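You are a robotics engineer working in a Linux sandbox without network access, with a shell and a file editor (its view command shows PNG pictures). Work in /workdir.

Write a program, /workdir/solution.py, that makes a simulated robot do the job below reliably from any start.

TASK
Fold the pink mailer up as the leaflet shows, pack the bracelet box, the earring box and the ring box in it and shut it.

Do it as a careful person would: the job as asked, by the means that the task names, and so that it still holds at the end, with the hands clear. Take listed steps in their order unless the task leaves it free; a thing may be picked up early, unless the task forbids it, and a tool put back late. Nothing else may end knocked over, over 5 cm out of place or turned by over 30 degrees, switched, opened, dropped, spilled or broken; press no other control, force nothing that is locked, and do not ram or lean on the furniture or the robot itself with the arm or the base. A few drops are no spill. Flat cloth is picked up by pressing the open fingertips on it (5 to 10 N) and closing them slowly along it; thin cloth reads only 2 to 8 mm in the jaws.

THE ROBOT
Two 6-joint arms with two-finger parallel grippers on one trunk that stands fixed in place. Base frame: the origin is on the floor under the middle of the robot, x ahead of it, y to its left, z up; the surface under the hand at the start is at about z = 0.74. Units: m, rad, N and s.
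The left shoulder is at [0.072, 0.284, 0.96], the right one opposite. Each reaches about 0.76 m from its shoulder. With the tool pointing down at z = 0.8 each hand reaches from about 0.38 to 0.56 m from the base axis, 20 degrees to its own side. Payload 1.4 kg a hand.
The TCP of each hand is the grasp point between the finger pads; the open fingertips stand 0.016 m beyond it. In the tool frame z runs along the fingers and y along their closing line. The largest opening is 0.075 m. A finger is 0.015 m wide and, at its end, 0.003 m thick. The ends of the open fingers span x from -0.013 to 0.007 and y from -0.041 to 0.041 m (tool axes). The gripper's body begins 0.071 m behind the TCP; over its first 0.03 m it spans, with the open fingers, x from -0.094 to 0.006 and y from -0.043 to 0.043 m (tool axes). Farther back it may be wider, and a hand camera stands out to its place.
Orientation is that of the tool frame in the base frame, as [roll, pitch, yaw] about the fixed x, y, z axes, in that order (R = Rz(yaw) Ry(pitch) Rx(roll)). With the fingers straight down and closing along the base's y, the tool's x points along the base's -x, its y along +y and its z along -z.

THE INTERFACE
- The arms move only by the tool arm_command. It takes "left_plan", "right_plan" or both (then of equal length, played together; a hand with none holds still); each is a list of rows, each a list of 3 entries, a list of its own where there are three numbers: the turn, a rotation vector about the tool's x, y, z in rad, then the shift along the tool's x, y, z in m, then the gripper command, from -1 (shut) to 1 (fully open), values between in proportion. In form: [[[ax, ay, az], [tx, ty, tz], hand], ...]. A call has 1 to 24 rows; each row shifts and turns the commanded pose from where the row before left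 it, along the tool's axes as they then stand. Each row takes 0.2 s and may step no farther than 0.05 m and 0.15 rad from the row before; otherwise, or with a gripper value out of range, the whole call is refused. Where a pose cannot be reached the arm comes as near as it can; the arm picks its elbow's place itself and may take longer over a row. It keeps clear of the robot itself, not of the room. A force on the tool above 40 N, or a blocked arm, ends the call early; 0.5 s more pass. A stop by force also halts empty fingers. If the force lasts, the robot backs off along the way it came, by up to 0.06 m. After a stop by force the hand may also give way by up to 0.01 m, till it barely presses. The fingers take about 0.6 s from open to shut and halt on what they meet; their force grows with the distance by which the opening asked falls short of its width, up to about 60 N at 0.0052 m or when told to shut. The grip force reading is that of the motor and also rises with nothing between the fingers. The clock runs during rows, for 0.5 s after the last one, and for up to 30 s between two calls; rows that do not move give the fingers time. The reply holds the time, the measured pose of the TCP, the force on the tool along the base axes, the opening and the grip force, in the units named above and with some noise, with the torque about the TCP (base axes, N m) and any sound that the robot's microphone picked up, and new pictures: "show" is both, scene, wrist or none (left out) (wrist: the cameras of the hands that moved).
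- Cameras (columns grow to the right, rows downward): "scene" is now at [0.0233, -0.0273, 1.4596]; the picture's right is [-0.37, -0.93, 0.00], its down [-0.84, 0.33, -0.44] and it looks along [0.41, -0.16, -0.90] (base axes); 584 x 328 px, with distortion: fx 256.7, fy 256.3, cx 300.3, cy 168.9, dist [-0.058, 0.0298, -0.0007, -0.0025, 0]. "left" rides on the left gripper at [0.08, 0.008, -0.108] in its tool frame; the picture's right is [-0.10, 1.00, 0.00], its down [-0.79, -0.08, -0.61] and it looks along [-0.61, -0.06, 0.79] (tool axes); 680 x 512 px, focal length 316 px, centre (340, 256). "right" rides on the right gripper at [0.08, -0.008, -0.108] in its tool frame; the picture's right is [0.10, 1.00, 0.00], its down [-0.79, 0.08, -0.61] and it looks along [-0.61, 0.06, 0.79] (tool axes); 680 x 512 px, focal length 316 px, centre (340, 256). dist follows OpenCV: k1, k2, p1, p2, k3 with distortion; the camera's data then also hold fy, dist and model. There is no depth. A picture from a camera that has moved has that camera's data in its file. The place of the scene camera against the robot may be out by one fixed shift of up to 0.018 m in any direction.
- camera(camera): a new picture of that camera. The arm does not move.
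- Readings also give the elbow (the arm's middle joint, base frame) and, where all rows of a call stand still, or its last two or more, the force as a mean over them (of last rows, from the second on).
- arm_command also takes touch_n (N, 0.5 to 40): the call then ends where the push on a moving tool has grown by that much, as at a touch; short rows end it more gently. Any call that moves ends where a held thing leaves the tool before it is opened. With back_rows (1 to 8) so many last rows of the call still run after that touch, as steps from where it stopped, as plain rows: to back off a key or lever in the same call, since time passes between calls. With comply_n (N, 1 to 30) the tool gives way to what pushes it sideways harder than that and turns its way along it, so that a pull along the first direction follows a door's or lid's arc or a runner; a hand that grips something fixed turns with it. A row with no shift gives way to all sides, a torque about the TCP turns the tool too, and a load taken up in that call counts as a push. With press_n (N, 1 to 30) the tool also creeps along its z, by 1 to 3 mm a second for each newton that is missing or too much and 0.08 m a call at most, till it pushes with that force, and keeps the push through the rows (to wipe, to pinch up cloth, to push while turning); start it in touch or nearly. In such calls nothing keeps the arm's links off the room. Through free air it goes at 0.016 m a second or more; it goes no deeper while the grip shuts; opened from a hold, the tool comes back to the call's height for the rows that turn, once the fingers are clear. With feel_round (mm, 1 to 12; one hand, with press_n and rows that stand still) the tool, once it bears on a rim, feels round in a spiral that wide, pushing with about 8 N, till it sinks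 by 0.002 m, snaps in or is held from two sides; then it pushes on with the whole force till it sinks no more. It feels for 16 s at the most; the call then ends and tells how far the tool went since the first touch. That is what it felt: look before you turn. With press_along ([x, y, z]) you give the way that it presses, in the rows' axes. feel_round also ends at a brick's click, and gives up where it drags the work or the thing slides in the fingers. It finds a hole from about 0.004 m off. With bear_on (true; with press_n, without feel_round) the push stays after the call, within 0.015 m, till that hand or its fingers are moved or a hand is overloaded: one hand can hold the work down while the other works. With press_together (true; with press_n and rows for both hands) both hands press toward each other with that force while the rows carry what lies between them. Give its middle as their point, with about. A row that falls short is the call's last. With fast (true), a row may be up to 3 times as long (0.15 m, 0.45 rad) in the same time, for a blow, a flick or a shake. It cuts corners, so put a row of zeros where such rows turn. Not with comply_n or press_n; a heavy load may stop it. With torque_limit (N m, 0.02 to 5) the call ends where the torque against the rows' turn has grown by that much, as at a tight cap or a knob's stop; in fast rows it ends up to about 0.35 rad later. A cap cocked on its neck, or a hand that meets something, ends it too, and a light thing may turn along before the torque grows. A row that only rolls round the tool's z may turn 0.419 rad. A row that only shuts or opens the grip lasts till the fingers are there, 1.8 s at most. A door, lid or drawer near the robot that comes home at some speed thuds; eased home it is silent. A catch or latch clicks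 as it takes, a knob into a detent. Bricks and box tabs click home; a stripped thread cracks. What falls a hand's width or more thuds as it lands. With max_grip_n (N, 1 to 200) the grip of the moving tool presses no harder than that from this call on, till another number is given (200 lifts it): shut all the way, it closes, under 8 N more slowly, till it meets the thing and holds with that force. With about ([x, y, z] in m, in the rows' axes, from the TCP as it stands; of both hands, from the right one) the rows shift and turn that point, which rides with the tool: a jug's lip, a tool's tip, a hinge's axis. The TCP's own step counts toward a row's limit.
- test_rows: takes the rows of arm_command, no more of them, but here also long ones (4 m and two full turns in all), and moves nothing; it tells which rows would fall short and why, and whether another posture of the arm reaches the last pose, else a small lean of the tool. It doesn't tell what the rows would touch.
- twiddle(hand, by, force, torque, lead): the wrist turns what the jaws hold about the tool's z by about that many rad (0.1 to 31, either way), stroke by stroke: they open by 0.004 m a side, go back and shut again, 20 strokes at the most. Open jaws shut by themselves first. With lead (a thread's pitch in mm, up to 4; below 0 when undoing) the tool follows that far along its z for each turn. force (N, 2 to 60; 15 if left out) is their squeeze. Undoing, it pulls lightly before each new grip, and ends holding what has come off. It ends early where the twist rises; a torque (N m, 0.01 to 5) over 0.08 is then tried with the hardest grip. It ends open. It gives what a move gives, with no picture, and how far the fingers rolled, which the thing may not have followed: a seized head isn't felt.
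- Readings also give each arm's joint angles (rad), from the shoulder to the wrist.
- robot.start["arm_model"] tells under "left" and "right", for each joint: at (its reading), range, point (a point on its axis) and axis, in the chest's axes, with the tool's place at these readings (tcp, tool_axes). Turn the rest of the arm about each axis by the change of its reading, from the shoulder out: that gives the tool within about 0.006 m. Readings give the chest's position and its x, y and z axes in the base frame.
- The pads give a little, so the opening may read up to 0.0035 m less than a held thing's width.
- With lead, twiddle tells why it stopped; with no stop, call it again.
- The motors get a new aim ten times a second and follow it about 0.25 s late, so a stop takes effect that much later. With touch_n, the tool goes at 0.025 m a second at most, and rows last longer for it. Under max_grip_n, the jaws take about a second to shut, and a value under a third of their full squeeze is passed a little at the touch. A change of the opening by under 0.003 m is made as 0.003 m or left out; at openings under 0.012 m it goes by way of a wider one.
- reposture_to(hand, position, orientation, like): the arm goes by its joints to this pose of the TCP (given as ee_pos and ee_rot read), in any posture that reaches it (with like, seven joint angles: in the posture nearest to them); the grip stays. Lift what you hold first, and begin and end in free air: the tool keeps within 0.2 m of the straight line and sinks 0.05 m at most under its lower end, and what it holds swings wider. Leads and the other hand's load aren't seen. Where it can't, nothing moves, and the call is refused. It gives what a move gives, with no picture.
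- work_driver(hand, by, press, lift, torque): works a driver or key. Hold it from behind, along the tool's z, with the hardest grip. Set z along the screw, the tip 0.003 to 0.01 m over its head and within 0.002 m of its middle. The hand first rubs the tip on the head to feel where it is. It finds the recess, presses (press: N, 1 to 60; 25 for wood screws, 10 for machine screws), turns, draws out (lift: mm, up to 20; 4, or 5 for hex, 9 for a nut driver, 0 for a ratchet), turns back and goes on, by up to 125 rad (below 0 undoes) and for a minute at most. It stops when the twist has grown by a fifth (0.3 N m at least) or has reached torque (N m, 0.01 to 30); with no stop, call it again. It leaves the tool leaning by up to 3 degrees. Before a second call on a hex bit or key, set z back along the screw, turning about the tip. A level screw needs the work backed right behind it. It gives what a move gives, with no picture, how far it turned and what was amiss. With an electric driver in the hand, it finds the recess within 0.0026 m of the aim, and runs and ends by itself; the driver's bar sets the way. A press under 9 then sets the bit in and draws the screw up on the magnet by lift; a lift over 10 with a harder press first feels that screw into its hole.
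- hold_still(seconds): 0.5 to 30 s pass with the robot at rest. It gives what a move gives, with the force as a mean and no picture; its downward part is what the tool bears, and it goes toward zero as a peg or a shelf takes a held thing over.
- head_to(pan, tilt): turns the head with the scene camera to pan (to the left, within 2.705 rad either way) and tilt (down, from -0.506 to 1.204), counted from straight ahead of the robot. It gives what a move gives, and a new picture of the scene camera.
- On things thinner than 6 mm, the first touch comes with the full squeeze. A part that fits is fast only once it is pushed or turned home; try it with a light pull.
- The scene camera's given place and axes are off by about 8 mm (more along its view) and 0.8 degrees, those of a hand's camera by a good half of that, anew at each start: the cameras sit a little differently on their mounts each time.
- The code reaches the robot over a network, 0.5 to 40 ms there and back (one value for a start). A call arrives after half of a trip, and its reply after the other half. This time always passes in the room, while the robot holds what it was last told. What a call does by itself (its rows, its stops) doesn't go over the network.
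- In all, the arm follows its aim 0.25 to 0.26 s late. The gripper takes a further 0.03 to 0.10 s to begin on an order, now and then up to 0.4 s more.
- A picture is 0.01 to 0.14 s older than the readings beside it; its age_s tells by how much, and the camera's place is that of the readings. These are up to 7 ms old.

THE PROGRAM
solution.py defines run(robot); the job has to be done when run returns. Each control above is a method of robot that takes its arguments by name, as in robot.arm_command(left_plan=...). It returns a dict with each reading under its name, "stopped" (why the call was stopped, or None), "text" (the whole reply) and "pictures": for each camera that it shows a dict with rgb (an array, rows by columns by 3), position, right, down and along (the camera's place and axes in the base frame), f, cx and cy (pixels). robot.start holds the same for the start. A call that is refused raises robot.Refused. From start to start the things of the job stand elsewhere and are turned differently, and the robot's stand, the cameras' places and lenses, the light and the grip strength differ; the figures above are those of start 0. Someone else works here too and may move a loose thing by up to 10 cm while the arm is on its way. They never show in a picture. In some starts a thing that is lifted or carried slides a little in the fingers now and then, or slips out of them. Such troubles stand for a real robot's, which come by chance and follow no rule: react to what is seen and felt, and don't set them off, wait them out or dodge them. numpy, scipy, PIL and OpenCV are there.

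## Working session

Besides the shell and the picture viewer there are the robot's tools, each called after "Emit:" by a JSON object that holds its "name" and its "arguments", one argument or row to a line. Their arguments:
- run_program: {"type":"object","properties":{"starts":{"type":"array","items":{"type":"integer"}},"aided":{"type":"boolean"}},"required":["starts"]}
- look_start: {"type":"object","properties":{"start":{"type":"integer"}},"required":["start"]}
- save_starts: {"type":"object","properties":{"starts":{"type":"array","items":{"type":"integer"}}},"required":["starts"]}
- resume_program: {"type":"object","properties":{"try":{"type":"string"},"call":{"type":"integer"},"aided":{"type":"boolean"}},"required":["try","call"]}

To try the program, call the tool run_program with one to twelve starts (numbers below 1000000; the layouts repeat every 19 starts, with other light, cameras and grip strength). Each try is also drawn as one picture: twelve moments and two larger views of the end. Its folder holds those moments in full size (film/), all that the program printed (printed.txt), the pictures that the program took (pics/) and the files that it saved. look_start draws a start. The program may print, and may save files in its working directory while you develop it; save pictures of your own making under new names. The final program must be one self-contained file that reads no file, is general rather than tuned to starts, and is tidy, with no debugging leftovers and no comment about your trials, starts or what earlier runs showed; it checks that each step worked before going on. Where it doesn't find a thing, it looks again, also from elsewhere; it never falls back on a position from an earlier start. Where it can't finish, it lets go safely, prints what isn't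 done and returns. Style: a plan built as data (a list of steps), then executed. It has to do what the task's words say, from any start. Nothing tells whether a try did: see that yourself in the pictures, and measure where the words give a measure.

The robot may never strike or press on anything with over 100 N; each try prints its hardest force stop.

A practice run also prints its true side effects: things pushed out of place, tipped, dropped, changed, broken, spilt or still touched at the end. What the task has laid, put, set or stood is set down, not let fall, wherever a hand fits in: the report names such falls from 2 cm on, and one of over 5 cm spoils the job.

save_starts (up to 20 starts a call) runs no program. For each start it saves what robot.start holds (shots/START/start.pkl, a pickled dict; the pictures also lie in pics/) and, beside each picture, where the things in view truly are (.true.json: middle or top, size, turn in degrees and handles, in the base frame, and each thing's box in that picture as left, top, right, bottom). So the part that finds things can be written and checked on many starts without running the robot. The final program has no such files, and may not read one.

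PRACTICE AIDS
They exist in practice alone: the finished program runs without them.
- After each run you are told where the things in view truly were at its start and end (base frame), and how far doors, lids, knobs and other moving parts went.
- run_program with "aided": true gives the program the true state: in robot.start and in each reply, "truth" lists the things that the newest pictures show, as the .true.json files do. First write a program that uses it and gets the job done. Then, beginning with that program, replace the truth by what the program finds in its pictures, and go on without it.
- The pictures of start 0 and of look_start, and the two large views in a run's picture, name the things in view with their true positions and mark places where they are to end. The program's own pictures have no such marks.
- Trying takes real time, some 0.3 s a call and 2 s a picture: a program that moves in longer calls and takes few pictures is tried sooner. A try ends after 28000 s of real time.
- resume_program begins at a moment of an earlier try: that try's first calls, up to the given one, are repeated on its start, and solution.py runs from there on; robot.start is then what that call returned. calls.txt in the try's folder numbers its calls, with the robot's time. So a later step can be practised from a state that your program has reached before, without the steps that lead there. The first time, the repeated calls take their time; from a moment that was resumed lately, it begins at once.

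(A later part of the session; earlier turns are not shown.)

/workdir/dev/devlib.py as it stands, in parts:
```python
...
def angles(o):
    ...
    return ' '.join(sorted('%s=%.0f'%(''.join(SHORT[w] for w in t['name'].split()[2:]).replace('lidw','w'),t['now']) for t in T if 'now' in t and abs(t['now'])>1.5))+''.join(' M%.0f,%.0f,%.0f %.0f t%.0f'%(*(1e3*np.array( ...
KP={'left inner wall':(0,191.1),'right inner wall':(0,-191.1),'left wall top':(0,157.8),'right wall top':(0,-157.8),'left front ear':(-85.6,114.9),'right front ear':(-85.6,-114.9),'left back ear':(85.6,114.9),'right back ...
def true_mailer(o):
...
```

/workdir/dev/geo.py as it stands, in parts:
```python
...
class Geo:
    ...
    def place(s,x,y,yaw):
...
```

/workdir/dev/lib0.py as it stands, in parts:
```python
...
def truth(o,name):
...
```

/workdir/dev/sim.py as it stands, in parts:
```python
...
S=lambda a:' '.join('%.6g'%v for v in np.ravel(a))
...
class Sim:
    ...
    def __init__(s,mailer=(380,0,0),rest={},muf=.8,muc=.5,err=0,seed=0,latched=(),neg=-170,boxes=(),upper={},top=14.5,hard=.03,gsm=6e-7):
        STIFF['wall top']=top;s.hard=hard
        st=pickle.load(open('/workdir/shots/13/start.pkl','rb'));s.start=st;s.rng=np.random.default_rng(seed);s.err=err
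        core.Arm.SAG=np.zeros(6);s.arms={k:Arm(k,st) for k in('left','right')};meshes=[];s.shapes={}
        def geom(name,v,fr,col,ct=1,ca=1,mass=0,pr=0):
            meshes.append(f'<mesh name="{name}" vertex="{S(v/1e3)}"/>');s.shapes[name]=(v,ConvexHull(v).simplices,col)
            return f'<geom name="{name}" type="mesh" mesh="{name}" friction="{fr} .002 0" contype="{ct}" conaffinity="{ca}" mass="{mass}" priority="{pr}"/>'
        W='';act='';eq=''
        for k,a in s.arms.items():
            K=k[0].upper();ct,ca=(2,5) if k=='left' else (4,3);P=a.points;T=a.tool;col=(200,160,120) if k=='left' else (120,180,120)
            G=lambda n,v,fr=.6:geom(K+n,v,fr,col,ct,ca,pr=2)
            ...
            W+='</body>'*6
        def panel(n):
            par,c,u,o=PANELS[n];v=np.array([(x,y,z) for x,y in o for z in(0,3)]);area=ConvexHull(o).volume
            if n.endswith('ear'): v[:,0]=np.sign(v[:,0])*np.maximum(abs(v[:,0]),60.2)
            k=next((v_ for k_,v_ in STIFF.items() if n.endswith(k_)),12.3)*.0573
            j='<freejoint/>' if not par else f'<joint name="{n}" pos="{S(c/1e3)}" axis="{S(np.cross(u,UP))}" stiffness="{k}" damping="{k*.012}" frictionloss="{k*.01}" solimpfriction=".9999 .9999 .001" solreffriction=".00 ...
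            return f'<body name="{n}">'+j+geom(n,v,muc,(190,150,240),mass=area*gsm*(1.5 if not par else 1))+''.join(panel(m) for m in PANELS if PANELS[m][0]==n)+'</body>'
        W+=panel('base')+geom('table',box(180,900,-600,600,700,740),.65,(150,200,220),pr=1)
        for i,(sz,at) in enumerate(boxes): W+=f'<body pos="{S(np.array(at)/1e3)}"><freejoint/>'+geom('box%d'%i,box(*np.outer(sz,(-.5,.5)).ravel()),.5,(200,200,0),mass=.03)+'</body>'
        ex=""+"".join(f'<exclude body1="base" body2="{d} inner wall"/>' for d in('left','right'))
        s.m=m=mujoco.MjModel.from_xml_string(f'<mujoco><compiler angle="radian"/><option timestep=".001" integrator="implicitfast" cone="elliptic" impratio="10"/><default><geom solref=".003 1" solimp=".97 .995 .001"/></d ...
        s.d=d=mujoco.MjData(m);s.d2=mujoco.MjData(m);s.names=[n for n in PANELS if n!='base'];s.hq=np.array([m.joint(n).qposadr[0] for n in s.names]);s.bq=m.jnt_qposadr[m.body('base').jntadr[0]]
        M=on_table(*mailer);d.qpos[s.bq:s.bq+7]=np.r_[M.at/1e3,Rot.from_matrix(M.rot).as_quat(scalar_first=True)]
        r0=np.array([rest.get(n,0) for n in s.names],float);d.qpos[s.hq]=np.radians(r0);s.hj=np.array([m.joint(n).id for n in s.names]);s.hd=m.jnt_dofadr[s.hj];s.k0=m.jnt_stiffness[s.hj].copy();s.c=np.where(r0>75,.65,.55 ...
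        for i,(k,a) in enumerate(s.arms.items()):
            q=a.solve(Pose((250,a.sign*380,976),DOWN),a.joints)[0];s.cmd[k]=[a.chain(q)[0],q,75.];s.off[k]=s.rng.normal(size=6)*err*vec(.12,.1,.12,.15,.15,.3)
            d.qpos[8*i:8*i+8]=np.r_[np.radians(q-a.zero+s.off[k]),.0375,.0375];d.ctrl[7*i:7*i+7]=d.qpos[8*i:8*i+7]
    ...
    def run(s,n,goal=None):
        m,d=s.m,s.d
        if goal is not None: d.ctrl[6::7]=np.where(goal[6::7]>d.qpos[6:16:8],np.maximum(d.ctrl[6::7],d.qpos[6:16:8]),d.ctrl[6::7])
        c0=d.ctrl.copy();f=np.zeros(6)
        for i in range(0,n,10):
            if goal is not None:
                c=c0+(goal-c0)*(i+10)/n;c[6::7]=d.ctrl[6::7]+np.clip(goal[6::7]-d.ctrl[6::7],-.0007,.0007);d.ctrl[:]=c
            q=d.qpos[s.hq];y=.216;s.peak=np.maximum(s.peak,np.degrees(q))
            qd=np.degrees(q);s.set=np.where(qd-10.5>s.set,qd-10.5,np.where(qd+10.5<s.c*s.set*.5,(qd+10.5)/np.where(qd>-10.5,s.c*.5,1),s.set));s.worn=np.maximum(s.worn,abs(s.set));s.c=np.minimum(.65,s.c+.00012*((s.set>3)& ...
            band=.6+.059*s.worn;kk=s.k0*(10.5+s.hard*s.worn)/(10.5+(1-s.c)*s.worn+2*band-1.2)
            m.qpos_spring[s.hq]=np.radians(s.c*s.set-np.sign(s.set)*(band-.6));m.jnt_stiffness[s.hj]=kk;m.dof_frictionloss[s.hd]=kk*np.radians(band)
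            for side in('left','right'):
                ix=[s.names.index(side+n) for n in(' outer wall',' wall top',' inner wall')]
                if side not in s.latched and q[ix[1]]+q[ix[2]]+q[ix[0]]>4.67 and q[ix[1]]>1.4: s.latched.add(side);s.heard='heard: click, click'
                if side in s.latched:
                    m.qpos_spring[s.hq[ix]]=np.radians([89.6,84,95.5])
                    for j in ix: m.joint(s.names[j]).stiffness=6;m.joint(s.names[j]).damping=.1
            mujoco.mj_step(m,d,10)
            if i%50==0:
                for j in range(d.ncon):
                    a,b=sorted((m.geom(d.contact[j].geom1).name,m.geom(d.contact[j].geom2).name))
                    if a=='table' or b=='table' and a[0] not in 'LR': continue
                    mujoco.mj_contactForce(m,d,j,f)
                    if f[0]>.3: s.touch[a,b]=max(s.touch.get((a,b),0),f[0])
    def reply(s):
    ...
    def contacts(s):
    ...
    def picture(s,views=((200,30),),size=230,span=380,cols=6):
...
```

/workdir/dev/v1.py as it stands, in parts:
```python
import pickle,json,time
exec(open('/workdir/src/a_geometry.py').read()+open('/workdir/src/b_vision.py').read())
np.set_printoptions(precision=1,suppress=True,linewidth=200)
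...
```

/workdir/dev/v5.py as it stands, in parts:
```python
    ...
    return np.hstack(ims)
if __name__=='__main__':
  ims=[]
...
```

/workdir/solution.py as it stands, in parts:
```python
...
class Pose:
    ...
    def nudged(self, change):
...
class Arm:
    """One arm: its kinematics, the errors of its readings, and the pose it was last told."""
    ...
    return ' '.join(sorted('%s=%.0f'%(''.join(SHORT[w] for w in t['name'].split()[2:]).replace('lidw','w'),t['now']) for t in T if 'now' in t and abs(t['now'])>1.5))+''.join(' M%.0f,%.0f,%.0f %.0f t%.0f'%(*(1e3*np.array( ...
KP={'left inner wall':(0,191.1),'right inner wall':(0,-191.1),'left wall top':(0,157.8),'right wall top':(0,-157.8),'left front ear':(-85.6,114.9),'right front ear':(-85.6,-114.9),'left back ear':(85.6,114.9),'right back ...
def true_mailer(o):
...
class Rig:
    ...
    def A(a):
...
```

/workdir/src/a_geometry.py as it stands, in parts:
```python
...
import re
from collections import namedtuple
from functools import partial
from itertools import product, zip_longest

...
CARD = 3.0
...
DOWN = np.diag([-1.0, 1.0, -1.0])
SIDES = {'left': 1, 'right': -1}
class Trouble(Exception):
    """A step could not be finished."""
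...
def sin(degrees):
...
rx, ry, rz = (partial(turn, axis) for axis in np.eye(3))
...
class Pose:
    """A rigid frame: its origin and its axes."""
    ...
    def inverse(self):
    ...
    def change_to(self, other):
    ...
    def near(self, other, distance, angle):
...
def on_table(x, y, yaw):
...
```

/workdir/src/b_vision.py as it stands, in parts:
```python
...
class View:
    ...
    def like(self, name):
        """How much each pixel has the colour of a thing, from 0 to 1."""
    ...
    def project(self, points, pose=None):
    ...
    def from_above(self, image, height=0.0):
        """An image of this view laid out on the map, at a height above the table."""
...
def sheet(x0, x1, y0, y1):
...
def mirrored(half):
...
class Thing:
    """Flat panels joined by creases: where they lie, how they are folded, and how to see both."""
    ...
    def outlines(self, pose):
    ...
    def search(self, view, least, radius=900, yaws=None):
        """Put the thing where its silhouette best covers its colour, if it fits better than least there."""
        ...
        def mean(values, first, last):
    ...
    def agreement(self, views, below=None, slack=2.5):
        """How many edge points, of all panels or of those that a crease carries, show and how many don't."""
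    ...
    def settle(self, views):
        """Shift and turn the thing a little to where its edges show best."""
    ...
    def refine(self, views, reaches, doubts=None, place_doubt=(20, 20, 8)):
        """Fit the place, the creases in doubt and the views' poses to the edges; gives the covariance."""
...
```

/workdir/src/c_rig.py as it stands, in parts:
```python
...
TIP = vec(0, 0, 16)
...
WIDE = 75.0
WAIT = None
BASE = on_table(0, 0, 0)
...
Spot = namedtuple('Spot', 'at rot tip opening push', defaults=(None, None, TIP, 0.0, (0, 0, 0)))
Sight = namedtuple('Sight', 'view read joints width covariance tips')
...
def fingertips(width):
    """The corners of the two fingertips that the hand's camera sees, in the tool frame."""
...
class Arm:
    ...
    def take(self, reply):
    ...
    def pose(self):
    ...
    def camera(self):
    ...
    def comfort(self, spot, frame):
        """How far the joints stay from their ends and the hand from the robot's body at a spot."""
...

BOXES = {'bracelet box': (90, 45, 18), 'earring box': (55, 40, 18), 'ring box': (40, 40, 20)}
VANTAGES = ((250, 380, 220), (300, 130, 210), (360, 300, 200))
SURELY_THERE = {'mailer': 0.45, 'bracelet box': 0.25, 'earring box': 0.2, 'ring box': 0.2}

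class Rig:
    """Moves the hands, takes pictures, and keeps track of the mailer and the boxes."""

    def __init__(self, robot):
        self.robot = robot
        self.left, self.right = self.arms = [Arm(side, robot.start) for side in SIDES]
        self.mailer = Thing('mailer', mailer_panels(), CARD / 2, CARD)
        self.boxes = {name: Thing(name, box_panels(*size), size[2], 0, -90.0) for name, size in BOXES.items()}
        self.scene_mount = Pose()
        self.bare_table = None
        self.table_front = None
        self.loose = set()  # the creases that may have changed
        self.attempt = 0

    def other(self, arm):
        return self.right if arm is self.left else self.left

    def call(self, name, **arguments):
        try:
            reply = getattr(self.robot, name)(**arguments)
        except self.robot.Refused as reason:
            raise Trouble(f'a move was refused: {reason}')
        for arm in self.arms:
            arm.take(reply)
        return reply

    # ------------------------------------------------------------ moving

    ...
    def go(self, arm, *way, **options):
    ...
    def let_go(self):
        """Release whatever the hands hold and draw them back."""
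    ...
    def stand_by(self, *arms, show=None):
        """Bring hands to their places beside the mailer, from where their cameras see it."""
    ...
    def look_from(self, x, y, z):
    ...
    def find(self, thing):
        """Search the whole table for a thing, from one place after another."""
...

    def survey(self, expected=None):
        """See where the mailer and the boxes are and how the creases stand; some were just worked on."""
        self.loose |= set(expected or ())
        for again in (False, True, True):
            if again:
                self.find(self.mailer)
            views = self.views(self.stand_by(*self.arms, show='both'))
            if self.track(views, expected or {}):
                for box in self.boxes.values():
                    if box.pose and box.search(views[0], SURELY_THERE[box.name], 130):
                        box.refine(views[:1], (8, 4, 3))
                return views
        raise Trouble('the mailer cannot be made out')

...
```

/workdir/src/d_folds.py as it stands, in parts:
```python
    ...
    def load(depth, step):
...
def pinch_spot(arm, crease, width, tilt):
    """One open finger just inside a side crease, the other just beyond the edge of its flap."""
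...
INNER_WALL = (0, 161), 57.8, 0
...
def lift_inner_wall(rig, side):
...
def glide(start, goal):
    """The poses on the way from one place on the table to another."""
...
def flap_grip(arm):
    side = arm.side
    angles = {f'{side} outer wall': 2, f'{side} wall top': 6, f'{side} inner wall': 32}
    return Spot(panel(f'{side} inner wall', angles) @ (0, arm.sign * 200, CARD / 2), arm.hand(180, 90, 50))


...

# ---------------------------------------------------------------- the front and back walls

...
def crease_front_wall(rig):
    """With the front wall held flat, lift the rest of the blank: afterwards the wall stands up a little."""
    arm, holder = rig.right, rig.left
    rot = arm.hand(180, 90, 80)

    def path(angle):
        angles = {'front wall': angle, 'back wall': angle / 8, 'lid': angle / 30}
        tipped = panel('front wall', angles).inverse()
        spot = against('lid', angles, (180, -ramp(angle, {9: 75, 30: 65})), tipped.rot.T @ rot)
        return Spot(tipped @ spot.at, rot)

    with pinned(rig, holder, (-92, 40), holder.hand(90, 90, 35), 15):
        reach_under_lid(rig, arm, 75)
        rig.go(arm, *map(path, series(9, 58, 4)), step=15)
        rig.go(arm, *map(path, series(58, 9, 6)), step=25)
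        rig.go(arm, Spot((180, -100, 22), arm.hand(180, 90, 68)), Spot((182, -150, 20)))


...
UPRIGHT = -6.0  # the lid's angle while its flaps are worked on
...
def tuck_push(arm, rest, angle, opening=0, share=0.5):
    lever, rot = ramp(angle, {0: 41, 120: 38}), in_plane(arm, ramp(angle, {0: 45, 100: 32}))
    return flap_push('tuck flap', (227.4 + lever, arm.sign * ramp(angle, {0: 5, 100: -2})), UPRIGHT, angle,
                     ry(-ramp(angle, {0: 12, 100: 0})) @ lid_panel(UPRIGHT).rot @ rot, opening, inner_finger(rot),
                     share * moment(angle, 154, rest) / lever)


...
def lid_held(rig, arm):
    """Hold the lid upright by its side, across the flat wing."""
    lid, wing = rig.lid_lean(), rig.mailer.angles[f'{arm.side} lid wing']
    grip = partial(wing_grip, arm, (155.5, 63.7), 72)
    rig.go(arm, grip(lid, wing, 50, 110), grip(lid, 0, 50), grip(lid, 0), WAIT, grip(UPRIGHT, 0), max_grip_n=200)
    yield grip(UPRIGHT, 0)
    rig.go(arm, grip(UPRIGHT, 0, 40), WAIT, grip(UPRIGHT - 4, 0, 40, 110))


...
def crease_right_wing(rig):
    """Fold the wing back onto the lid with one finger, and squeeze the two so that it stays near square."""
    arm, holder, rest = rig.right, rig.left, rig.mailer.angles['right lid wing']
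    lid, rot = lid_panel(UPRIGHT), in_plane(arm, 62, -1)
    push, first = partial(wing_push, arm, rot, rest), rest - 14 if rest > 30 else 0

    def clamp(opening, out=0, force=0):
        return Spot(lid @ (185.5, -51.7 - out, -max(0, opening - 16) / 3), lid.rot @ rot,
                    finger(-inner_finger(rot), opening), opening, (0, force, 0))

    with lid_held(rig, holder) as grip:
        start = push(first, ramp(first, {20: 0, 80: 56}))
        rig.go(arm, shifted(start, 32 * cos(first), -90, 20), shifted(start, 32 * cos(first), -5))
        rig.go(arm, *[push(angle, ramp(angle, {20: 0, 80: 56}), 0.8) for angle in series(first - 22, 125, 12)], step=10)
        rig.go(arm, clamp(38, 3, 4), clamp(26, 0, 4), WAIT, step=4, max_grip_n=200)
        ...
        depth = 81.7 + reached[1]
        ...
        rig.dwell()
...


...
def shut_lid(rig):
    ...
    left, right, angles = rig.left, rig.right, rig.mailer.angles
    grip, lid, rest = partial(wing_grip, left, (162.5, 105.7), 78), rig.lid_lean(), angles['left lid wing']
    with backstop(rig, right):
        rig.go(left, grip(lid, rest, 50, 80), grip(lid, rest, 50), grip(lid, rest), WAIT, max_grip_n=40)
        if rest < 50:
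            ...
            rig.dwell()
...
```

```bash
cd /workdir/src; python - <<'EOF'
import re
p='d_folds.py';s=open(p).read()
s=s.replace("lid, wing = rig.lid_lean(), rig.mailer.angles[f'{arm.side} lid wing']","lid, wing = rig.mailer.angles['lid'], rig.mailer.angles[f'{arm.side} lid wing']")
s=s.replace("78), rig.lid_lean(), angles['left lid wing']","78), angles['lid'], angles['left lid wing']")
s=s.replace("grip(lid, rest, 50), grip(lid, rest), WAIT, max_grip_n=40)","grip(lid, rest, 50), grip(lid, rest), WAIT, grip(UPRIGHT, rest),\n               max_grip_n=40)")
open(p,'w').write(s)
p='a_geometry.py';s=open(p).read()
s=s.replace("from collections import namedtuple\n","from collections import namedtuple\nfrom contextlib import contextmanager\n")
open(p,'w').write(s)
p='c_rig.py';s=open(p).read()
s=s.replace("""        self.attempt = 0

    def other(self, arm):
        return self.right if arm is self.left else self.left
""","""        self.packed = set()
        self.attempt = 0
        self.clicks = 0

    def arm(self, side):
        return self.left if side == 'left' else self.right

    def other(self, arm):
        return self.right if arm is self.left else self.left

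    def latched(self, side):
        \"\"\"A side wall that isn't latched springs well back.\"\"\"
        return self.mailer.angles[f'{side} outer wall'] > 80

    def loose_boxes(self):
        return [box for name, box in self.boxes.items() if name not in self.packed]
""")
s=s.replace("""            arm.take(reply)
        return reply
""","""            arm.take(reply)
        self.clicks += reply['text'].count('click')
        return reply
""")
s=s.replace("""                for box in self.boxes.values():
                    if box.pose and""","""                for side in filter(self.latched, SIDES):
                    self.mailer.angles.update(finished_side(side))
                    self.loose -= set(finished_side(side))
                for box in self.loose_boxes():
                    if box.pose and""")
s=s.replace("""    def survey(self, expected=None):""","""    def approach(self, arm, spot):
        \"\"\"Go to a spot over the mailer and look again from there: it may have been moved meanwhile.\"\"\"
        views = self.views(self.go(arm, spot, WAIT, show='wrist'))
        shown, missing = self.mailer.agreement(views, slack=6)
        if missing > shown:
            raise Trouble('the mailer is not where it was')
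        self.mailer.refine(views, (5, 3, 2), place_doubt=(2, 2, 0.5))

    def survey(self, expected=None):""")
s=s.replace("""class Rig:
""","""def finished_side(side):
    return {f'{side} {name}': angle for name, angle in
            {'front ear': 90, 'back ear': 90, 'outer wall': 89, 'wall top': 84, 'inner wall': 95.5}.items()}


class Rig:
""")
open(p,'w').write(s)
EOF
cat > e_plan.py <<'EOF'
# ---------------------------------------------------------------- getting one's bearings

SIGHTS = (((0, 60, 150), 0, 0, 0), ((20, 120, 110), 40, -10, 0), ((-40, 60, 130), 10, -25, -70),
          ((-10, 30, 130), 0, 0, -30), ((-20, 60, 120), 25, -5, 70), ((-30, 80, 100), 30, -30, 10))
FIXED = (0.01, 0.01, 0.01)


def calibrate(rig, arm):
    """Look at the flat blank from several sides to learn where the hand and its camera truly are."""
    mailer, s, sights = rig.mailer, arm.sign, []
    blank = mailer.pose
    frame = on_table(min(380, blank.at[0] + 40), blank.at[1] / 3, 0)
    for (x, y, z), tilt, lean, roll in SIGHTS:
        spot = Spot((x, s * y, z), ry(lean) @ rx(-s * tilt) @ rz(s * roll) @ DOWN, opening=WIDE)
        view, = rig.views(rig.go(arm, spot, WAIT, frame=frame, show='wrist'))
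        mailer.search(view, 0.2, 90, np.arange(-9, 10, 3))
        view.pose, view.doubt, mailer.pose = blank @ mailer.pose.inverse() @ view.pose, np.repeat((30, 6), 3), blank
        covariance = mailer.refine([view], (25, 15, 8, 5, 3, 2, 2), place_doubt=FIXED)[-6:, -6:]
        shown, missing = mailer.agreement([view])
        if shown > 2 * missing + 20:
            tips = view.fingertips(view.project(fingertips(arm.width), view.pose @ arm.mount.inverse() @ view.pose.inverse()
                                                if False else arm.mount))
            sights.append(Sight(view, arm.read, arm.joints, arm.width, covariance, tips))
            arm.calibrate(sights)
    rig.go(arm, Spot((250, s * 380, 220), DOWN, opening=WIDE), frame=BASE, step=40)
    if len(sights) < 4:
        raise Trouble(f'the {arm.side} camera did not make out the blank')


def get_bearings(rig):
    """Find the blank, calibrate the arms and the cameras against it, and map the table."""
    mailer = rig.mailer
    rig.call('head_to', pan=0.0, tilt=1.11)
    mailer.refine([rig.find(mailer)], (15, 8, 4, 3))
    for arm in rig.arms:
        arm.errors = np.zeros_like(arm.errors)
        calibrate(rig, arm)
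    scene = rig.views(rig.call('camera', camera='scene'))[0]
    shown, missing = mailer.agreement([scene], slack=5)
    if missing > shown / 2:
        raise Trouble('the mailer was moved meanwhile')

    shift = np.r_[(10, 0) - (rig.left.errors[6:8] + rig.right.errors[6:8]) / 2, 0]
    mailer.pose = Pose(shift) @ mailer.pose
    for arm in rig.arms:
        arm.errors[6:9] += shift
        arm.aim = None
    given, scene.pose, scene.doubt = scene.pose, Pose(shift) @ scene.pose, np.repeat((10, 1), 3)
    mailer.refine([scene], (8, 5, 3, 3), place_doubt=FIXED)
    rig.scene_mount = rig.scene_mount @ given.inverse() @ scene.pose

    views = rig.look_from(*VANTAGES[0]) + rig.look_from(*VANTAGES[1])
    for box in rig.boxes.values():
        if not any(box.search(view, SURELY_THERE[box.name]) for view in views[::3]):
            rig.find(box)
    bare = np.max([view.from_above(view.like('table')) for view in views], 0) > 0.5
    bare |= distance_to([corners for thing in (mailer, *rig.boxes.values()) for corners in thing.outlines(thing.pose)]) < 20
    rig.bare_table = cv2.medianBlur(bare.astype(np.uint8), 7)
    rig.table_front = MAP[(rig.bare_table.mean(1) > 0.3).argmax(), 0, 0]


def distance_to(outlines):
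    """How far each cell of the map lies from the nearest of some outlines."""
    free = np.ones(MAP.shape[:2], np.uint8)
    for corners in outlines:
        cv2.fillPoly(free, [np.rint((corners - MAP[0, 0])[:, 1::-1] / CELL).astype(np.int32)], 0)
    return CELL * cv2.distanceTransform(free, cv2.DIST_L2, 5)


# ---------------------------------------------------------------- the boxes

# A box's place in the mailer, the way the hand's camera points there, the hand's tilt toward that side,
# and the ways, from the box's length, in which the camera may point when the box is taken.
Slot = namedtuple('Slot', 'x y heading tilt quarters')
SLOTS = {'bracelet box': Slot(4, 3, 180, 28, (0, 180)),
         'earring box': Slot(0, -47, -90, 10, (90, 270)),
         'ring box': Slot(0, 53, 90, 10, (0, 90, 180, 270))}
Grip = namedtuple('Grip', 'ease arm frame tilt')


def on_box(tilt, height=0, opening=0):
    """The fingertips astride a box, in a frame at its foot whose x points to the hand's camera."""
    return Spot((0, 0, 4 + 6 * abs(sin(tilt)) + height), ry(tilt) @ rz(180) @ DOWN, TIP, opening)


def grip_frames(box):
    return [box.pose @ Pose(rot=rz(quarter)) for quarter in SLOTS[box.name].quarters]


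def best_grip(rig, box, tilts, goal=None):
    """The arm and the grip that are most at ease where the box lies, and at its goal."""
    grips = [Grip(min(arm.comfort(on_box(tilt), place) for place in (frame, goal or frame)), arm, frame, tilt)
             for arm, frame, tilt in product(rig.arms, grip_frames(box), tilts)]
    return max(grips, key=lambda grip: grip.ease + 0.05 * grip.arm.sign * box.pose.at[1])


def look_at(rig, arm, box, spot, frame):
    views = rig.views(rig.go(arm, spot, WAIT, frame=frame, show='wrist'))
    if not box.search(views[0], SURELY_THERE[box.name], 130):
        box.pose = None
        raise Trouble(f'the {box.name} is not where it was')
    box.settle(views)
    box.refine(views, (3, 2, 2))


def pick_up(rig, box, grip):
    """Come down on a box, looking on the way as it may be moved meanwhile, and lift it a little."""
    _, arm, frame, tilt = grip
    width, height = BOXES[box.name][SLOTS[box.name].quarters[0] == 0], 110
    for _ in range(6):
        look_at(rig, arm, box, on_box(tilt, height, width + 20), frame)
        before, frame = frame, min(grip_frames(box), key=lambda other: abs(frame.change_to(other)[5]))
        if height < 50 and before.near(frame, 8, 8):
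            break
        height = 35 if before.near(frame, 40, 45) else 110
    rig.go(arm, on_box(tilt, 22, width + 20), on_box(tilt, 0, width + 20), WAIT, frame=frame, step=12)
    rig.go(arm, on_box(tilt), WAIT, WAIT, WAIT, frame=frame, max_grip_n=22)
    if abs(arm.width - width + 1) > 5:
        raise Trouble(f'the fingers missed the {box.name}')
    return frame, width


def move_box(rig, box, grip, goal, by_way_of=()):
    """Carry a box to a goal and set it down there."""
    _, arm, _, tilt = grip
    frame, width = pick_up(rig, box, grip)
    way = [(frame, 28), *by_way_of, (goal, 28)]
    rig.go(arm, *[Spot(place @ on_box(tilt, height).at, place.rot @ on_box(tilt).rot) for place, height in way], WAIT,
           frame=Pose(), step=20, carrying=True)
    if arm.width < width - 8:
        raise Trouble(f'the {box.name} slipped from the fingers')
    free = arm.force[2]
    for height in (12, 4, -1):
        rig.go(arm, on_box(tilt, height), WAIT, frame=goal, step=6, carrying=True)
        if arm.force[2] > free + 10:
            break
    rig.go(arm, on_box(tilt, height, width + 7), WAIT, WAIT, on_box(tilt, 30, width + 7), frame=goal, step=10,
           max_grip_n=200)
    box.pose = on_table(*goal.at[:2], 0)
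    look_at(rig, arm, box, on_box(tilt, 90, width + 7), goal)


def park(rig, box, keep_clear):
    """Put a box down on the nearest bare piece of table that is out of the way and well within reach."""
    others = [other.outlines(other.pose)[0] for other in rig.loose_boxes() if other is not box]
    room = np.minimum(distance_to(keep_clear + others) - 12, CELL * cv2.distanceTransform(rig.bare_table, cv2.DIST_L2, 5))
    places = MAP[::6, ::6][room[::6, ::6] > np.hypot(*BOXES[box.name][:2]) / 2 + 12]
    slot, arm = SLOTS[box.name], best_grip(rig, box, (0, 25, -20)).arm
    for x, y, _ in sorted(places, key=lambda place: np.linalg.norm(place - box.pose.at)):
        goal = on_table(x, y, slot.heading)
        if arm.comfort(on_box(slot.tilt), goal) > 15:
            grip = best_grip(rig, box, (0, 25, -20), goal)
            if grip.ease > 2:
                return move_box(rig, box, grip, goal)
    raise Trouble(f'there is no free place for the {box.name}')


def pack(rig, name):
    box, slot, mailer = rig.boxes[name], SLOTS[name], rig.mailer.pose
    if not box.pose:
        rig.find(box)
    goal = mailer @ Pose((slot.x, slot.y, CARD), rz(slot.heading))
    if best_grip(rig, box, [slot.tilt], goal).ease < 2:
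        park(rig, box, [mailer @ WORK_ROOM])
    grip = best_grip(rig, box, [slot.tilt], goal)
    side = np.sign((mailer.inverse() @ box.pose.at)[1])
    beside = mailer @ Pose((-10, side * 170, CARD), rz(slot.heading))
    move_box(rig, box, grip, goal, [(beside, 28), (beside, 74), (goal, 74)])
    x, y, _ = (mailer.inverse() @ box.outlines(box.pose)[0]).T
    if x.min() > -52 and x.max() < 60 and np.abs(y).max() < 80:
        rig.packed.add(name)


# ---------------------------------------------------------------- where the work is done

def on_floor(outline):
    return np.array([(x, y, 0) for x, y in outline], float)


WORK_ROOM = on_floor(mirrored([(-140, 150), (-70, 240), (-20, 335), (100, 335), (200, 180), (290, 90)]))
TOWING_ROOM = on_floor(sheet(-55, 95, 150, 275))


def flat_station(rig):
    return on_table(np.clip(rig.table_front + 110, 310, 360), 0, -10)


def wall_station(rig):
    return on_table(400, 0, 0)


def tray_station(rig):
    return on_table(380, 0, 0)


def has_lip(rig, side):
    return rig.mailer.angles[f'{side} inner wall'] >= 11


def towing_arm(rig, goal):
    """The arm that can best take hold of the mailer and pull it toward a goal."""
    def merit(arm):
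        here = rig.mailer.pose
        ease = min(arm.comfort(spot, here) for spot in (pinch_spot(arm, *INNER_WALL), flap_grip(arm)))
        return (min(ease, 10) + 0.05 * arm.sign * (goal.at - here.at)[1]
                + 15 * has_lip(rig, arm.side) + 100 * rig.latched(arm.side))

    return max(rig.arms, key=merit)


def room_needed(rig, goal):
    """What the blank and the hands sweep on the way to a station, and while they work there."""
    beside = TOWING_ROOM * (1, towing_arm(rig, goal).sign, 1)
    way = [rig.mailer.pose] + glide(rig.mailer.pose, goal)
    return [goal @ WORK_ROOM] + [outline for pose in way for outline in (pose @ beside, *rig.mailer.outlines(pose))]


def boxes_in_the_way(rig, station):
    distance = distance_to(room_needed(rig, station(rig)))
    return [box for box in rig.loose_boxes()
            if not box.pose or distance[distance_to(box.outlines(box.pose)[:1]) == 0].min() < 8]


def clear_the_way(rig, station):
    for box in rig.loose_boxes():
        if not box.pose:
            rig.find(box)
    for box in boxes_in_the_way(rig, station):
        park(rig, box, room_needed(rig, station(rig)) + [wall_station(rig) @ WORK_ROOM])
        rig.stand_by(*rig.arms)


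def slide(rig, station):
    arm = towing_arm(rig, station(rig))
    (slide_by_wall if rig.latched(arm.side) else slide_by_flap)(rig, arm, station(rig))


# ---------------------------------------------------------------- the plan

# What is done, how to tell that it is done, the creases it should leave changed, and what has to hold before.
Step = namedtuple('Step', 'name action done result needs', defaults=({}, ()))
TRIES = 4


def fold(name, action, crease, least, result, needs):
    """A step that is done once a crease rests at some angle at least."""
    return Step(name, action, lambda rig: rig.mailer.angles[crease] >= least, result, needs)


def at_station(station, clear=True):
    """The steps that get the mailer to a station, with room around it."""
    def side(rig):
        return towing_arm(rig, station(rig)).side

    def arrived(rig):
        return rig.mailer.pose.near(station(rig), 22, 7)

    room = Step('move the boxes out of the way', partial(clear_the_way, station=station),
                lambda rig: not boxes_in_the_way(rig, station))
    lip = Step('lift an edge to pull by', lambda rig: lift_inner_wall(rig, side(rig)),
               lambda rig: has_lip(rig, side(rig)), {'left inner wall': 0, 'right inner wall': 0})
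    return [room] * clear + [Step('slide the mailer into place', partial(slide, station=station), arrived, {}, [lip])]


def make_plan():
    flat, walls, tray = at_station(flat_station), at_station(wall_station), at_station(tray_station, False)
    lips = {side: Step(f'lift the edge of the {side} inner wall', partial(lift_inner_wall, side=side),
                       partial(has_lip, side=side), {f'{side} inner wall': 18}) for side in SIDES}
    wing = fold('lift the edge of the right wing', lift_wing, 'right lid wing', 10, {'right lid wing': 16}, flat)
    ears = {side: [fold(f'fold the {side} {end} ear in', partial(action, side=side), f'{side} {end} ear', 72,
                        {f'{side} {end} ear': 85}, walls)
                   for end, action in (('back', fold_back_ear), ('front', fold_front_ear))] for side in SIDES}
    return [
        Step('find the mailer and the boxes', get_bearings, lambda rig: rig.table_front),
        *flat, *lips.values(),
        fold('crease the front wall', crease_front_wall, 'front wall', 14, {'front wall': 22}, [*flat, wing]),
        fold('raise the back wall', raise_back_wall, 'back wall', 62, {'back wall': 74, 'lid': -14}, [*flat, wing]),
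        fold('raise the front wall', raise_front_wall, 'front wall', 72, {'front wall': 83}, walls),
        *ears['right'], *ears['left'],
        *[Step(f'roll the {side} side wall over and latch it', partial(roll_side, side=side),
               partial(Rig.latched, side=side), finished_side(side), [*walls, *ears[side], lips[side]])
          for side in ('right', 'left')],
        *[Step(f'pack the {name}', partial(pack, name=name), lambda rig, name=name: name in rig.packed, {}, tray)
          for name in BOXES],
        fold('fold the right wing', crease_right_wing, 'right lid wing', 82, {'right lid wing': 92}, tray),
        fold('fold the tuck flap', crease_tuck_flap, 'tuck flap', 40, {'tuck flap': 58}, tray),
        fold('fold the left wing and shut the lid', shut_lid, 'lid', 84,
             {'lid': 90, 'tuck flap': 90, 'left lid wing': 90, 'right lid wing': 90}, tray)]


def carry_out(rig, step):
    """Try a step till the pictures show that it is done."""
    for attempt in range(TRIES):
        if step.done(rig):
            return
        for earlier in step.needs:
            carry_out(rig, earlier)
        rig.attempt = attempt
        try:
            step.action(rig)
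        except Trouble as trouble:
            print(f'Trying to {step.name}: {trouble}')
            rig.let_go()
        if rig.table_front:
            rig.survey(step.result)
    if not step.done(rig):
        raise Trouble(f'could not {step.name}')


def run(robot):
    rig, plan = Rig(robot), make_plan()
    for index, step in enumerate(plan):
        try:
            carry_out(rig, step)
        except Trouble as trouble:
            rig.let_go()
            print(f'Stopped: {trouble}. Not done: ' + '; '.join(step.name for step in plan[index:]))
            return
    print('The mailer is folded, packed and shut.')
EOF
python - <<'EOF'
p='/workdir/src/e_plan.py';s=open(p).read()
s=s.replace("""view.project(fingertips(arm.width), view.pose @ arm.mount.inverse() @ view.pose.inverse()
                                                if False else arm.mount))""","view.project(fingertips(arm.width), arm.mount))")
open(p,'w').write(s)
EOF
grep -n "click" ../runs/061*/printed.txt | head -3; python - <<'EOF'
import pickle
L=pickle.load(open('/workdir/runs/061_start13/log.pkl','rb'))
for l in L:
    if 'click' in l['text']: print(l['text']); break
print(L[-1]['text'][-400:])
EOF
```

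```text
12:291 F14 l(-40,91,61) e(-2,2,-3) F(1,-3,18) w9 Lbe=90 Lfe=90 Li=100 Lo=90 Lt=80 Rbe=90 Rfe=90 Ri=96 Ro=90 Rt=83 b=91 f=88 M426,-18,741 10 t0 heard: click, click 
time_s: 588.9
left_ee_pos: [0.4154, 0.0649, 0.7702]
left_ee_rot: [-3.063, 0.85, -2.955]
left_wrist_force: [1.2, -3.1, 18.0]
left_torque: [0.4, 1.39, 0.36]
left_width: 0.0093
left_grip_force: 9.8
left_joint angles: [0.747, 0.586, 0.0, 2.199, -0.304, 2.159, 0.691]
left_elbow: [0.1821, 0.187, 1.1801]
right_ee_pos: [0.4215, -0.0609, 0.7599]
right_ee_rot: [3.122, 0.478, -1.553]
right_wrist_force: [-3.2, -3.8, 12.4]
right_still pressing with: 9
right_torque: [0.0, 0.06, 0.01]
right_width: 0.0
right_grip_force: 41.4
right_joint angles: [0.504, 0.752, 0.0, 1.71, 0.459, 1.141, -1.04]
right_elbow: [0.235, -0.203, 1.1529]
left joints allow a turn about the tool's z of: [2.793, -1.396]
chest position: [-0.0002, 0.0, 0.96]
chest axes: [[1.0, 0.0, 0.0004], [0.0, 1.0, 0.0001], [-0.0004, -0.0001, 1.0]]
head pan, tilt: [0.056, 1.114]
heard: click, click
taken
```

```bash
cd /workdir/dev; cat > build.py <<'EOF'
#!/usr/bin/env python3
# build.py [final | aided [run index] ] : write solution.py
import sys,glob,pickle,base64,py_compile,re
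def source(): return ''.join(open(f).read() for f in sorted(glob.glob('/workdir/src/?_*.py')))
if __name__=='__main__':
    s=source()
    if sys.argv[1]!='final':
        state=None
        if len(sys.argv)>2:
            d=sorted(glob.glob('/workdir/runs/'+sys.argv[2]+'*'))[-1];S=pickle.load(open(d+'/states.pkl','rb'));state=next(x for x in S if x['call']==int(sys.argv[3]));print(d.split('/')[-1],state['call'],state['index'])
        s+='\nSTATE=%r\n'%(state and base64.b64encode(pickle.dumps(state)))+open('/workdir/dev/truth.py').read()+open('/workdir/dev/h_real.py').read()
    open('/workdir/solution.py','w').write(s);py_compile.compile('/workdir/solution.py',doraise=True)
EOF
chmod +x build.py
cat > truth.py <<'EOF'
import pickle, base64, time, traceback, sys
np.set_printoptions(precision=1,suppress=True,linewidth=200)
SHORT={'left':'L','right':'R','front':'f','back':'b','ear':'e','wall':'','outer':'o','inner':'i','top':'t','lid':'lid','wing':'w','tuck':'tuck','flap':''}
def short(n): return ''.join(SHORT[w] for w in n.split()).replace('lidw','w')
def true_angles(o): return {t['name'][12:]:t['now'] for t in o.get('truth',[]) if 'now' in t and t['name'].startswith('pink mailer ')}
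def true_mailer(o):
    d={t['name']:t for t in o.get('truth',[])}
    if 'pink mailer' not in d: return None
    m=d['pink mailer'];A=[0];B=[complex(*m['centre'][:2])*1e3]
    for k,v in {'left outer wall':93.3j,'right outer wall':-93.3j,'front wall':-56.6,'back wall':56.6}.items():
        if 'pink mailer '+k in d: A.append(v);B.append(complex(*d['pink mailer '+k]['pivot'][:2])*1e3)
    a=np.array(A,complex);b=np.array(B);r=((b-b.mean())*(a-a.mean()).conj()).sum()+2e4*np.exp(1j*np.radians(m['yaw']+90));r/=abs(r);c=b.mean()-r*a.mean()
    return on_table(c.real,c.imag,np.degrees(np.angle(r)))
def true_box(o,name):
    return next((on_table(*(1e3*np.array(t['centre'][:2])),t['yaw']) for t in o.get('truth',[]) if t['name']==name),None)
def I(v): return ','.join('%d'%round(x) for x in v)
def xyy(p): return I((*p.at[:2],p.yaw))
def fmt(A): return ' '.join(sorted('%s=%.0f'%(short(n),a) for n,a in A.items() if abs(a)>1.5))
EOF
cat > lay2.py <<'EOF'
import json,numpy as np
def layout(k):
    T={t['name']:t for t in json.load(open(f'/workdir/shots/{k}/pics/000_scene.true.json'))['things']}
    for c in('left','right'):
        for t in json.load(open(f'/workdir/shots/{k}/pics/000_{c}.true.json'))['things']: T.setdefault(t['name'],t)
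    f=lambda n,d=0:(T[n]['centre'][0]*1e3,T[n]['centre'][1]*1e3,(T[n]['yaw']+d+90)%180-90) if n in T else None
    return f('pink mailer',90),{n:f(n) for n in('bracelet box','earring box','ring box')}
if __name__=='__main__':
    for k in range(19):
        m,b=layout(k);print(k,np.round(m),*[v and np.round(v) for v in b.values()])
EOF
python lay2.py
python - <<'EOF'
p='sim.py';s=open(p).read()
s=s.replace("""f'<body pos="{S(np.array(at)/1e3)}"><freejoint/>'""","""f'<body name="box{i}" pos="{S(np.array(at[:3])/1e3)}" euler="0 0 {np.radians(at[3])}"><freejoint/>'""")
s=s.replace("s.start=st;","s.start=st;s.nbox=len(boxes);")
s=s.replace("""        return o
    def reposture_to""","""        for i,n in zip(range(s.nbox),('bracelet box','earring box','ring box')):
            b=d.body('box%d'%i);R=b.xmat.reshape(3,3);o['truth'].append(dict(name=n,centre=b.xpos.copy(),yaw=np.degrees(np.arctan2(R[1,0],R[0,0])),tilt=np.degrees(np.arccos(min(1,R[2,2])))))
        return o
    def reposture_to""")
s=s.replace("if a=='table' or b=='table' and a[0] not in 'LR': continue","if a=='table' or b=='table' and a[0] not in 'LR' or a=='base' and b[:3]=='box': continue")
open(p,'w').write(s)
EOF
cat > h_local.py <<'EOF'
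#!/usr/bin/env python3
# h_local.py key=value...: the program on my own model, seeing by truth.  layout=k first=i last=j
import sys,os,time,pickle,numpy as np
import sim,build,lay2
G={'__name__':'sol'};exec(compile(build.source()+open('/workdir/dev/truth.py').read(),'sol','exec'),G);globals().update({k:v for k,v in G.items() if k[0]!='_'})
Arm.SAG=np.zeros(6)
kw=dict(layout=13,first=1,last=99,verbose=0,gsm=4e-7,muf=.6,views=((200,30),),front=185,noise=0,state=None,snap=())
for a in sys.argv[1:]:
    k,v=a.split('=',1);kw[k]=eval(v)
O={k:kw.pop(k) for k in('layout','first','last','verbose','views','front','noise','state','snap')}
m,b=lay2.layout(O['layout']);b={n:v or (420,330,20) for n,v in b.items()};b.update(kw.pop('put',{}))
SIDE={s+k:v for s in('left','right') for k,v in {' inner wall':95,' outer wall':89,' wall top':84,' front ear':90,' back ear':90}.items()}
PRE={'tray':dict(mailer=(380,0,0),latched=('right','left'),rest={'right lid wing':14,'back wall':88,'lid':-15,'front wall':88,**SIDE}),
     'ears':dict(mailer=(400,0,0),rest={'right lid wing':18,'back wall':79,'lid':-15,'front wall':83,'right inner wall':20,'left inner wall':20,'right front ear':85,'left front ear':85,'right back ear':85,'left back ear':85}),
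     'lips':dict(mailer=(310,0,-10),rest={'right lid wing':17,'right inner wall':18,'left inner wall':18}),None:dict(mailer=m)}[O['state']]
kw={**PRE,**kw,'rest':{**PRE.get('rest',{}),**kw.get('rest',{})}}
robot=sim.Sim(boxes=[(BOXES[n],(*v[:2],740+BOXES[n][2]/2,v[2])) for n,v in b.items()],**kw)
HAND=np.r_[np.concatenate([f*(1,g,1)+(0,g*20,0) for f in sim.FING for g in(1,-1)]),sim.box(-94,6,-47,47,-85,-62),sim.box(60,115,-30,30,-145,-90)]
LOW=[];rng=np.random.default_rng(kw.get('seed',0))
class Local(Rig):
    touch=set()
    def see(s):
        o=robot.reply();s.mailer.pose=true_mailer(o).nudged(O['noise']*rng.normal(size=6)*(1,1,0,0,0,.3));s.mailer.angles.update({n:a+O['noise']*rng.normal() for n,a in true_angles(o).items()})
        for n,bx in s.boxes.items(): bx.pose=true_box(o,n)
    def views(s,reply): return [None]
    def track(s,views,expected): s.see();return True
    def approach(s,arm,spot): s.go(arm,spot,WAIT)
    def find(s,thing): s.see()
    def interpolate(s,ways,frame,step,twist):
        rows,aims=super().interpolate(ways,frame,step,twist)
        for a in rows:
            for p,op in rows[a]:
                P=HAND.copy();P[:-16,1]+=np.sign(P[:-16,1])*(op/2-20);w=(s.mailer.pose.inverse()@p)@P;LOW.extend((STEP,*x) for x in w[w[:,2]<26])
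        return rows,aims
    def move(s,ways,*k,show=None,**kw):
        o=super().move(ways,*k,show='x' if any(x in STEP for x in O['snap']) else None,**kw);t=robot.contacts()
        if O['verbose']:
            f=sys._getframe(1)
            while f.f_code.co_name in('go','move'): f=f.f_back
            print('   ',f.f_code.co_name,*['%s(%s) F(%s) w%.0f'%(a.side[0],I(s.mailer.pose.inverse()@(a.pose@TIP)),I(a.force),a.width) for a in ways],fmt(true_angles(o)),t)
        s.touch|={x.split(':')[0] for x in t.split() if 'KEEP' in x or '!' in x or 'box' in x or any(p in x for p in('cam','wrist','motor','bar','fore','upper'))}
        return o
Thing.search=lambda *a,**k:False
def look_at(rig,arm,box,spot,frame):
    rig.go(arm,spot,WAIT,frame=frame);box.pose=true_box(robot.reply(),box.name)
G['look_at']=look_at
def logged(step):
    def action(rig):
        global STEP;STEP=step.name;t=robot.d.time
        try: step.action(rig)
        finally:
            o=robot.reply();print('%4.0f %3.0fs %s: M%s'%(t,robot.d.time-t,step.name,xyy(true_mailer(o))),fmt({n:a for n,a in true_angles(o).items() if not(rig.latched(n.split()[0]) if n.split()[0] in SIDES and 'wing' not in n else 0)}),*sorted(rig.touch),*([xyy(true_mailer(o).inverse()@true_box(o,n) if 'pack' in STEP else true_box(o,n)) for n in BOXES] if 'box' in STEP else []),flush=True);rig.touch=set()
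    return step._replace(action=action,needs=[logged(x) for x in step.needs])
os.chdir('/tmp');STEP='';rig=Local(robot);rig.table_front=O['front'];rig.bare_table=((MAP[...,0]>O['front'])&(MAP[...,0]<560)&(MAP[...,1]<415)&(MAP[...,1]>-540)).astype(np.uint8);rig.see();rig.survey()
t0=time.time()
try:
    for i,step in enumerate(make_plan()):
        if O['first']<=i<=O['last']: carry_out(rig,logged(step))
except Trouble as t: print('STOPPED',t)
finally:
    if robot.shots: robot.picture(O['views'])
    pickle.dump(LOW,open('/tmp/low.pkl','wb'));print('end %.0fs real %.0fs'%(robot.d.time,time.time()-t0))
EOF
chmod +x h_local.py; ./h_local.py layout=13
```

```text
0 [ 290. -159.  -19.] [ 378. -450.   19.] [ 254. -432.  -87.] [336. 180. -69.]
1 [341. -65. -21.] [ 416. -369.   89.] [ 335. -333.   62.] [391. 274. -70.]
2 [464.  28.  27.] [ 521. -294.  -67.] [ 384. -232.   77.] [468. 364.  75.]
3 [363. -55.  23.] [ 516. -304.   65.] [ 393. -338.   66.] [468. 261.  89.]
4 [443. -67. -15.] [ 508. -348.  -71.] [ 366. -330.  -84.] [452. 310.  62.]
5 [ 308. -196.   16.] [ 381. -471.   53.] [ 257. -435.  -73.] [346. 205.  81.]
6 [369.  -6.  17.] [ 476. -264.   22.] [ 371. -292.  -89.] [453. 357.  76.]
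7 [356.  71. -17.] [ 373. -239.  -77.] [ 296. -241.   79.] [343. 393.  87.]
8 [277. -49. -10.] [ 416. -325.   22.] [ 280. -322.  -85.] [341. 293. -80.]
9 [367.  22.  31.] [ 430. -265.   67.] [ 299. -292.  -76.] [409. 324. -74.]
10 [ 395. -130.   22.] [ 472. -428.  -79.] [ 329. -388.   87.] [381. 245.  71.]
11 [450. 103.  -3.] [ 471. -278.   41.] [ 374. -245.   67.] [450. 364. -84.]
12 [420. -23.  15.] [ 478. -339.   28.] [ 365. -321.   66.] [447. 278. -86.]
13 [421.   5.  -7.] [ 419. -299.  -48.] [ 318. -262.   86.] [395. 360. -80.]
14 [ 262. -155.    6.] [ 371. -434.   63.] [ 283. -439.  -79.] [369. 206. -74.]
15 [319.  62.  16.] [ 452. -194.  -15.] [ 325. -237.   80.] [396. 394.  89.]
16 [ 258. -134.   14.] [ 372. -459.  -59.] [ 288. -442.  -82.] [331. 200.  87.]
17 [325.  25. -35.] [ 382. -281.   77.] [ 256. -302.  -55.] [347. 302. -71.]
18 [ 380. -184.  -33.] [ 513. -459.    5.] [ 368. -421.  -77.] [467. 189. -67.]
   3  18s move the boxes out of the way: M421,5,-7  Rm0~box0 Rm1~box0 Rp0~box0 Rp1~box0 415,-416,0 318,-262,86 395,360,-80
Trying to move the boxes out of the way: there is no free place for the earring box
  23   0s move the boxes out of the way: M421,5,-7  415,-416,0 318,-262,86 395,360,-80
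Trying to move the boxes out of the way: there is no free place for the earring box
  24   0s move the boxes out of the way: M421,5,-7  415,-416,0 318,-262,86 395,360,-80
Trying to move the boxes out of the way: there is no free place for the earring box
  25   0s move the boxes out of the way: M421,5,-7  415,-416,0 318,-262,86 395,360,-80
Trying to move the boxes out of the way: there is no free place for the earring box
STOPPED could not move the boxes out of the way
end 26s real 10s
```

```bash
cd /workdir/dev; ./h_local.py layout=13 "put={'bracelet box':(480,-480,0),'earring box':(280,-490,0),'ring box':(270,420,0)}" 2>&1 | cut -c1-250; cp /tmp/low.pkl /tmp/low1.pkl
```

```text
   3  19s lift an edge to pull by: M421,5,-7 Ri=7
  24  19s lift an edge to pull by: M420,5,-6 Ri=26
  45   9s slide the mailer into place: M318,4,-13 Ri=26 Rcam~KEEP
  56  18s lift the edge of the left inner wall: M318,6,-13 Li=7 Ri=26
  76  18s lift the edge of the left inner wall: M316,7,-14 Li=27 Ri=26
  95  14s lift the edge of the right wing: M317,7,-13 Li=27 Ri=26 Rw=16
Trying to lift the edge of the right wing: the right hand cannot reach
 119  14s lift the edge of the right wing: M317,7,-13 Li=27 Ri=26 Rw=21
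Trying to lift the edge of the right wing: the right hand cannot reach
 143  14s lift the edge of the right wing: M317,6,-13 Li=26 Ri=26 Rw=25
Trying to lift the edge of the right wing: the right hand cannot reach
 166  14s lift the edge of the right wing: M317,6,-12 Li=26 Ri=26 Rw=28
Trying to lift the edge of the right wing: the right hand cannot reach
 190  25s crease the front wall: M329,13,-6 Li=21 Ri=20 Rw=11 f=24 Lbody~KEEP Lcam~liw Rcam~riw
 219   8s slide the mailer into place: M311,6,-10 Li=21 Ri=26 Rw=11 f=25 Rcam~KEEP
 229  32s raise the back wall: M315,6,-9 Li=21 Ri=26 Rw=10 b=79 f=25 Lwrist2~tf
 265   9s slide the mailer into place: M391,-6,-2 Li=27 Ri=26 Rw=10 b=75 f=25 lid=2
 277  27s raise the front wall: M405,-13,5 Li=26 Ri=26 Rw=10 b=69 f=83 Lwrist2~tf
 308  29s fold the right back ear in: M408,-13,6 Li=26 Rbe=89 Ri=26 Rw=10 b=73 f=83
 341  30s fold the right front ear in: M411,-15,7 Li=26 Rbe=89 Rfe=87 Ri=26 Rw=10 b=73 f=83
 375  30s fold the left back ear in: M415,-15,5 Lbe=89 Li=25 Rbe=88 Rfe=87 Ri=25 Rw=10 b=72 f=83
 409  30s fold the left front ear in: M418,-12,5 Lbe=89 Lfe=87 Li=25 Rbe=88 Rfe=87 Ri=25 Rw=10 b=70 f=83
 442   8s slide the mailer into place: M399,-5,0 Lbe=89 Lfe=87 Li=27 Rbe=88 Rfe=87 Ri=25 Rw=10 b=70 f=83
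 452  45s roll the right side wall over and latch it: M395,-7,0 Lbe=83 Lfe=87 Li=26 Rbe=89 Rfe=89 Ri=96 Ro=90 Rt=84 Rw=10 b=83 f=82
 502  33s roll the left side wall over and latch it: M396,-6,1 Lbe=89 Lfe=89 Li=96 Lo=90 Lt=84 Rw=10 b=81 f=82
 538  21s pack the bracelet box: M396,-6,1 Rw=10 b=81 f=82 Rm0~box0 Rm1~box0 Rp0~box0 Rp1~box0 4,4,0 -127,-481,-1 -117,429,-1
 562  23s pack the earring box: M396,-6,1 Rw=10 b=81 f=82 Rm0~box1 Rm1~box1 Rp0~box1 Rp1~box1 4,4,0 1,-46,-180 -117,429,-1
 590  22s pack the ring box: M396,-6,1 Rw=10 b=81 f=82 Lm0~box2 Lm1~box2 Lp0~box2 Lp1~box2 Lwrist2~tf 4,4,0 1,-46,-180 2,53,180
 617  27s fold the right wing: M390,-6,2 Rw=96 b=82 f=82 lid=2
 648  17s fold the tuck flap: M386,-8,1 Rw=96 b=82 f=81 lid=2 tuck=61
 669  71s fold the left wing and shut the lid: M383,-5,4 Lw=88 Rw=96 b=88 f=81 lid=56 tuck=69 box2~liw box2~llw
 745   4s fold the left wing and shut the lid: M382,-5,4 Lw=88 Rw=96 b=88 f=81 lid=54 tuck=69
Trying to fold the left wing and shut the lid: the left hand cannot reach
 756   4s fold the left wing and shut the lid: M381,-6,3 Lw=88 Rw=96 b=88 f=81 lid=53 tuck=69
Trying to fold the left wing and shut the lid: the left hand cannot reach
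 766   4s fold the left wing and shut the lid: M379,-7,2 Lw=88 Rw=96 b=88 f=81 lid=52 tuck=69
Trying to fold the left wing and shut the lid: the left hand cannot reach
STOPPED could not fold the left wing and shut the lid
end 777s real 167s
```

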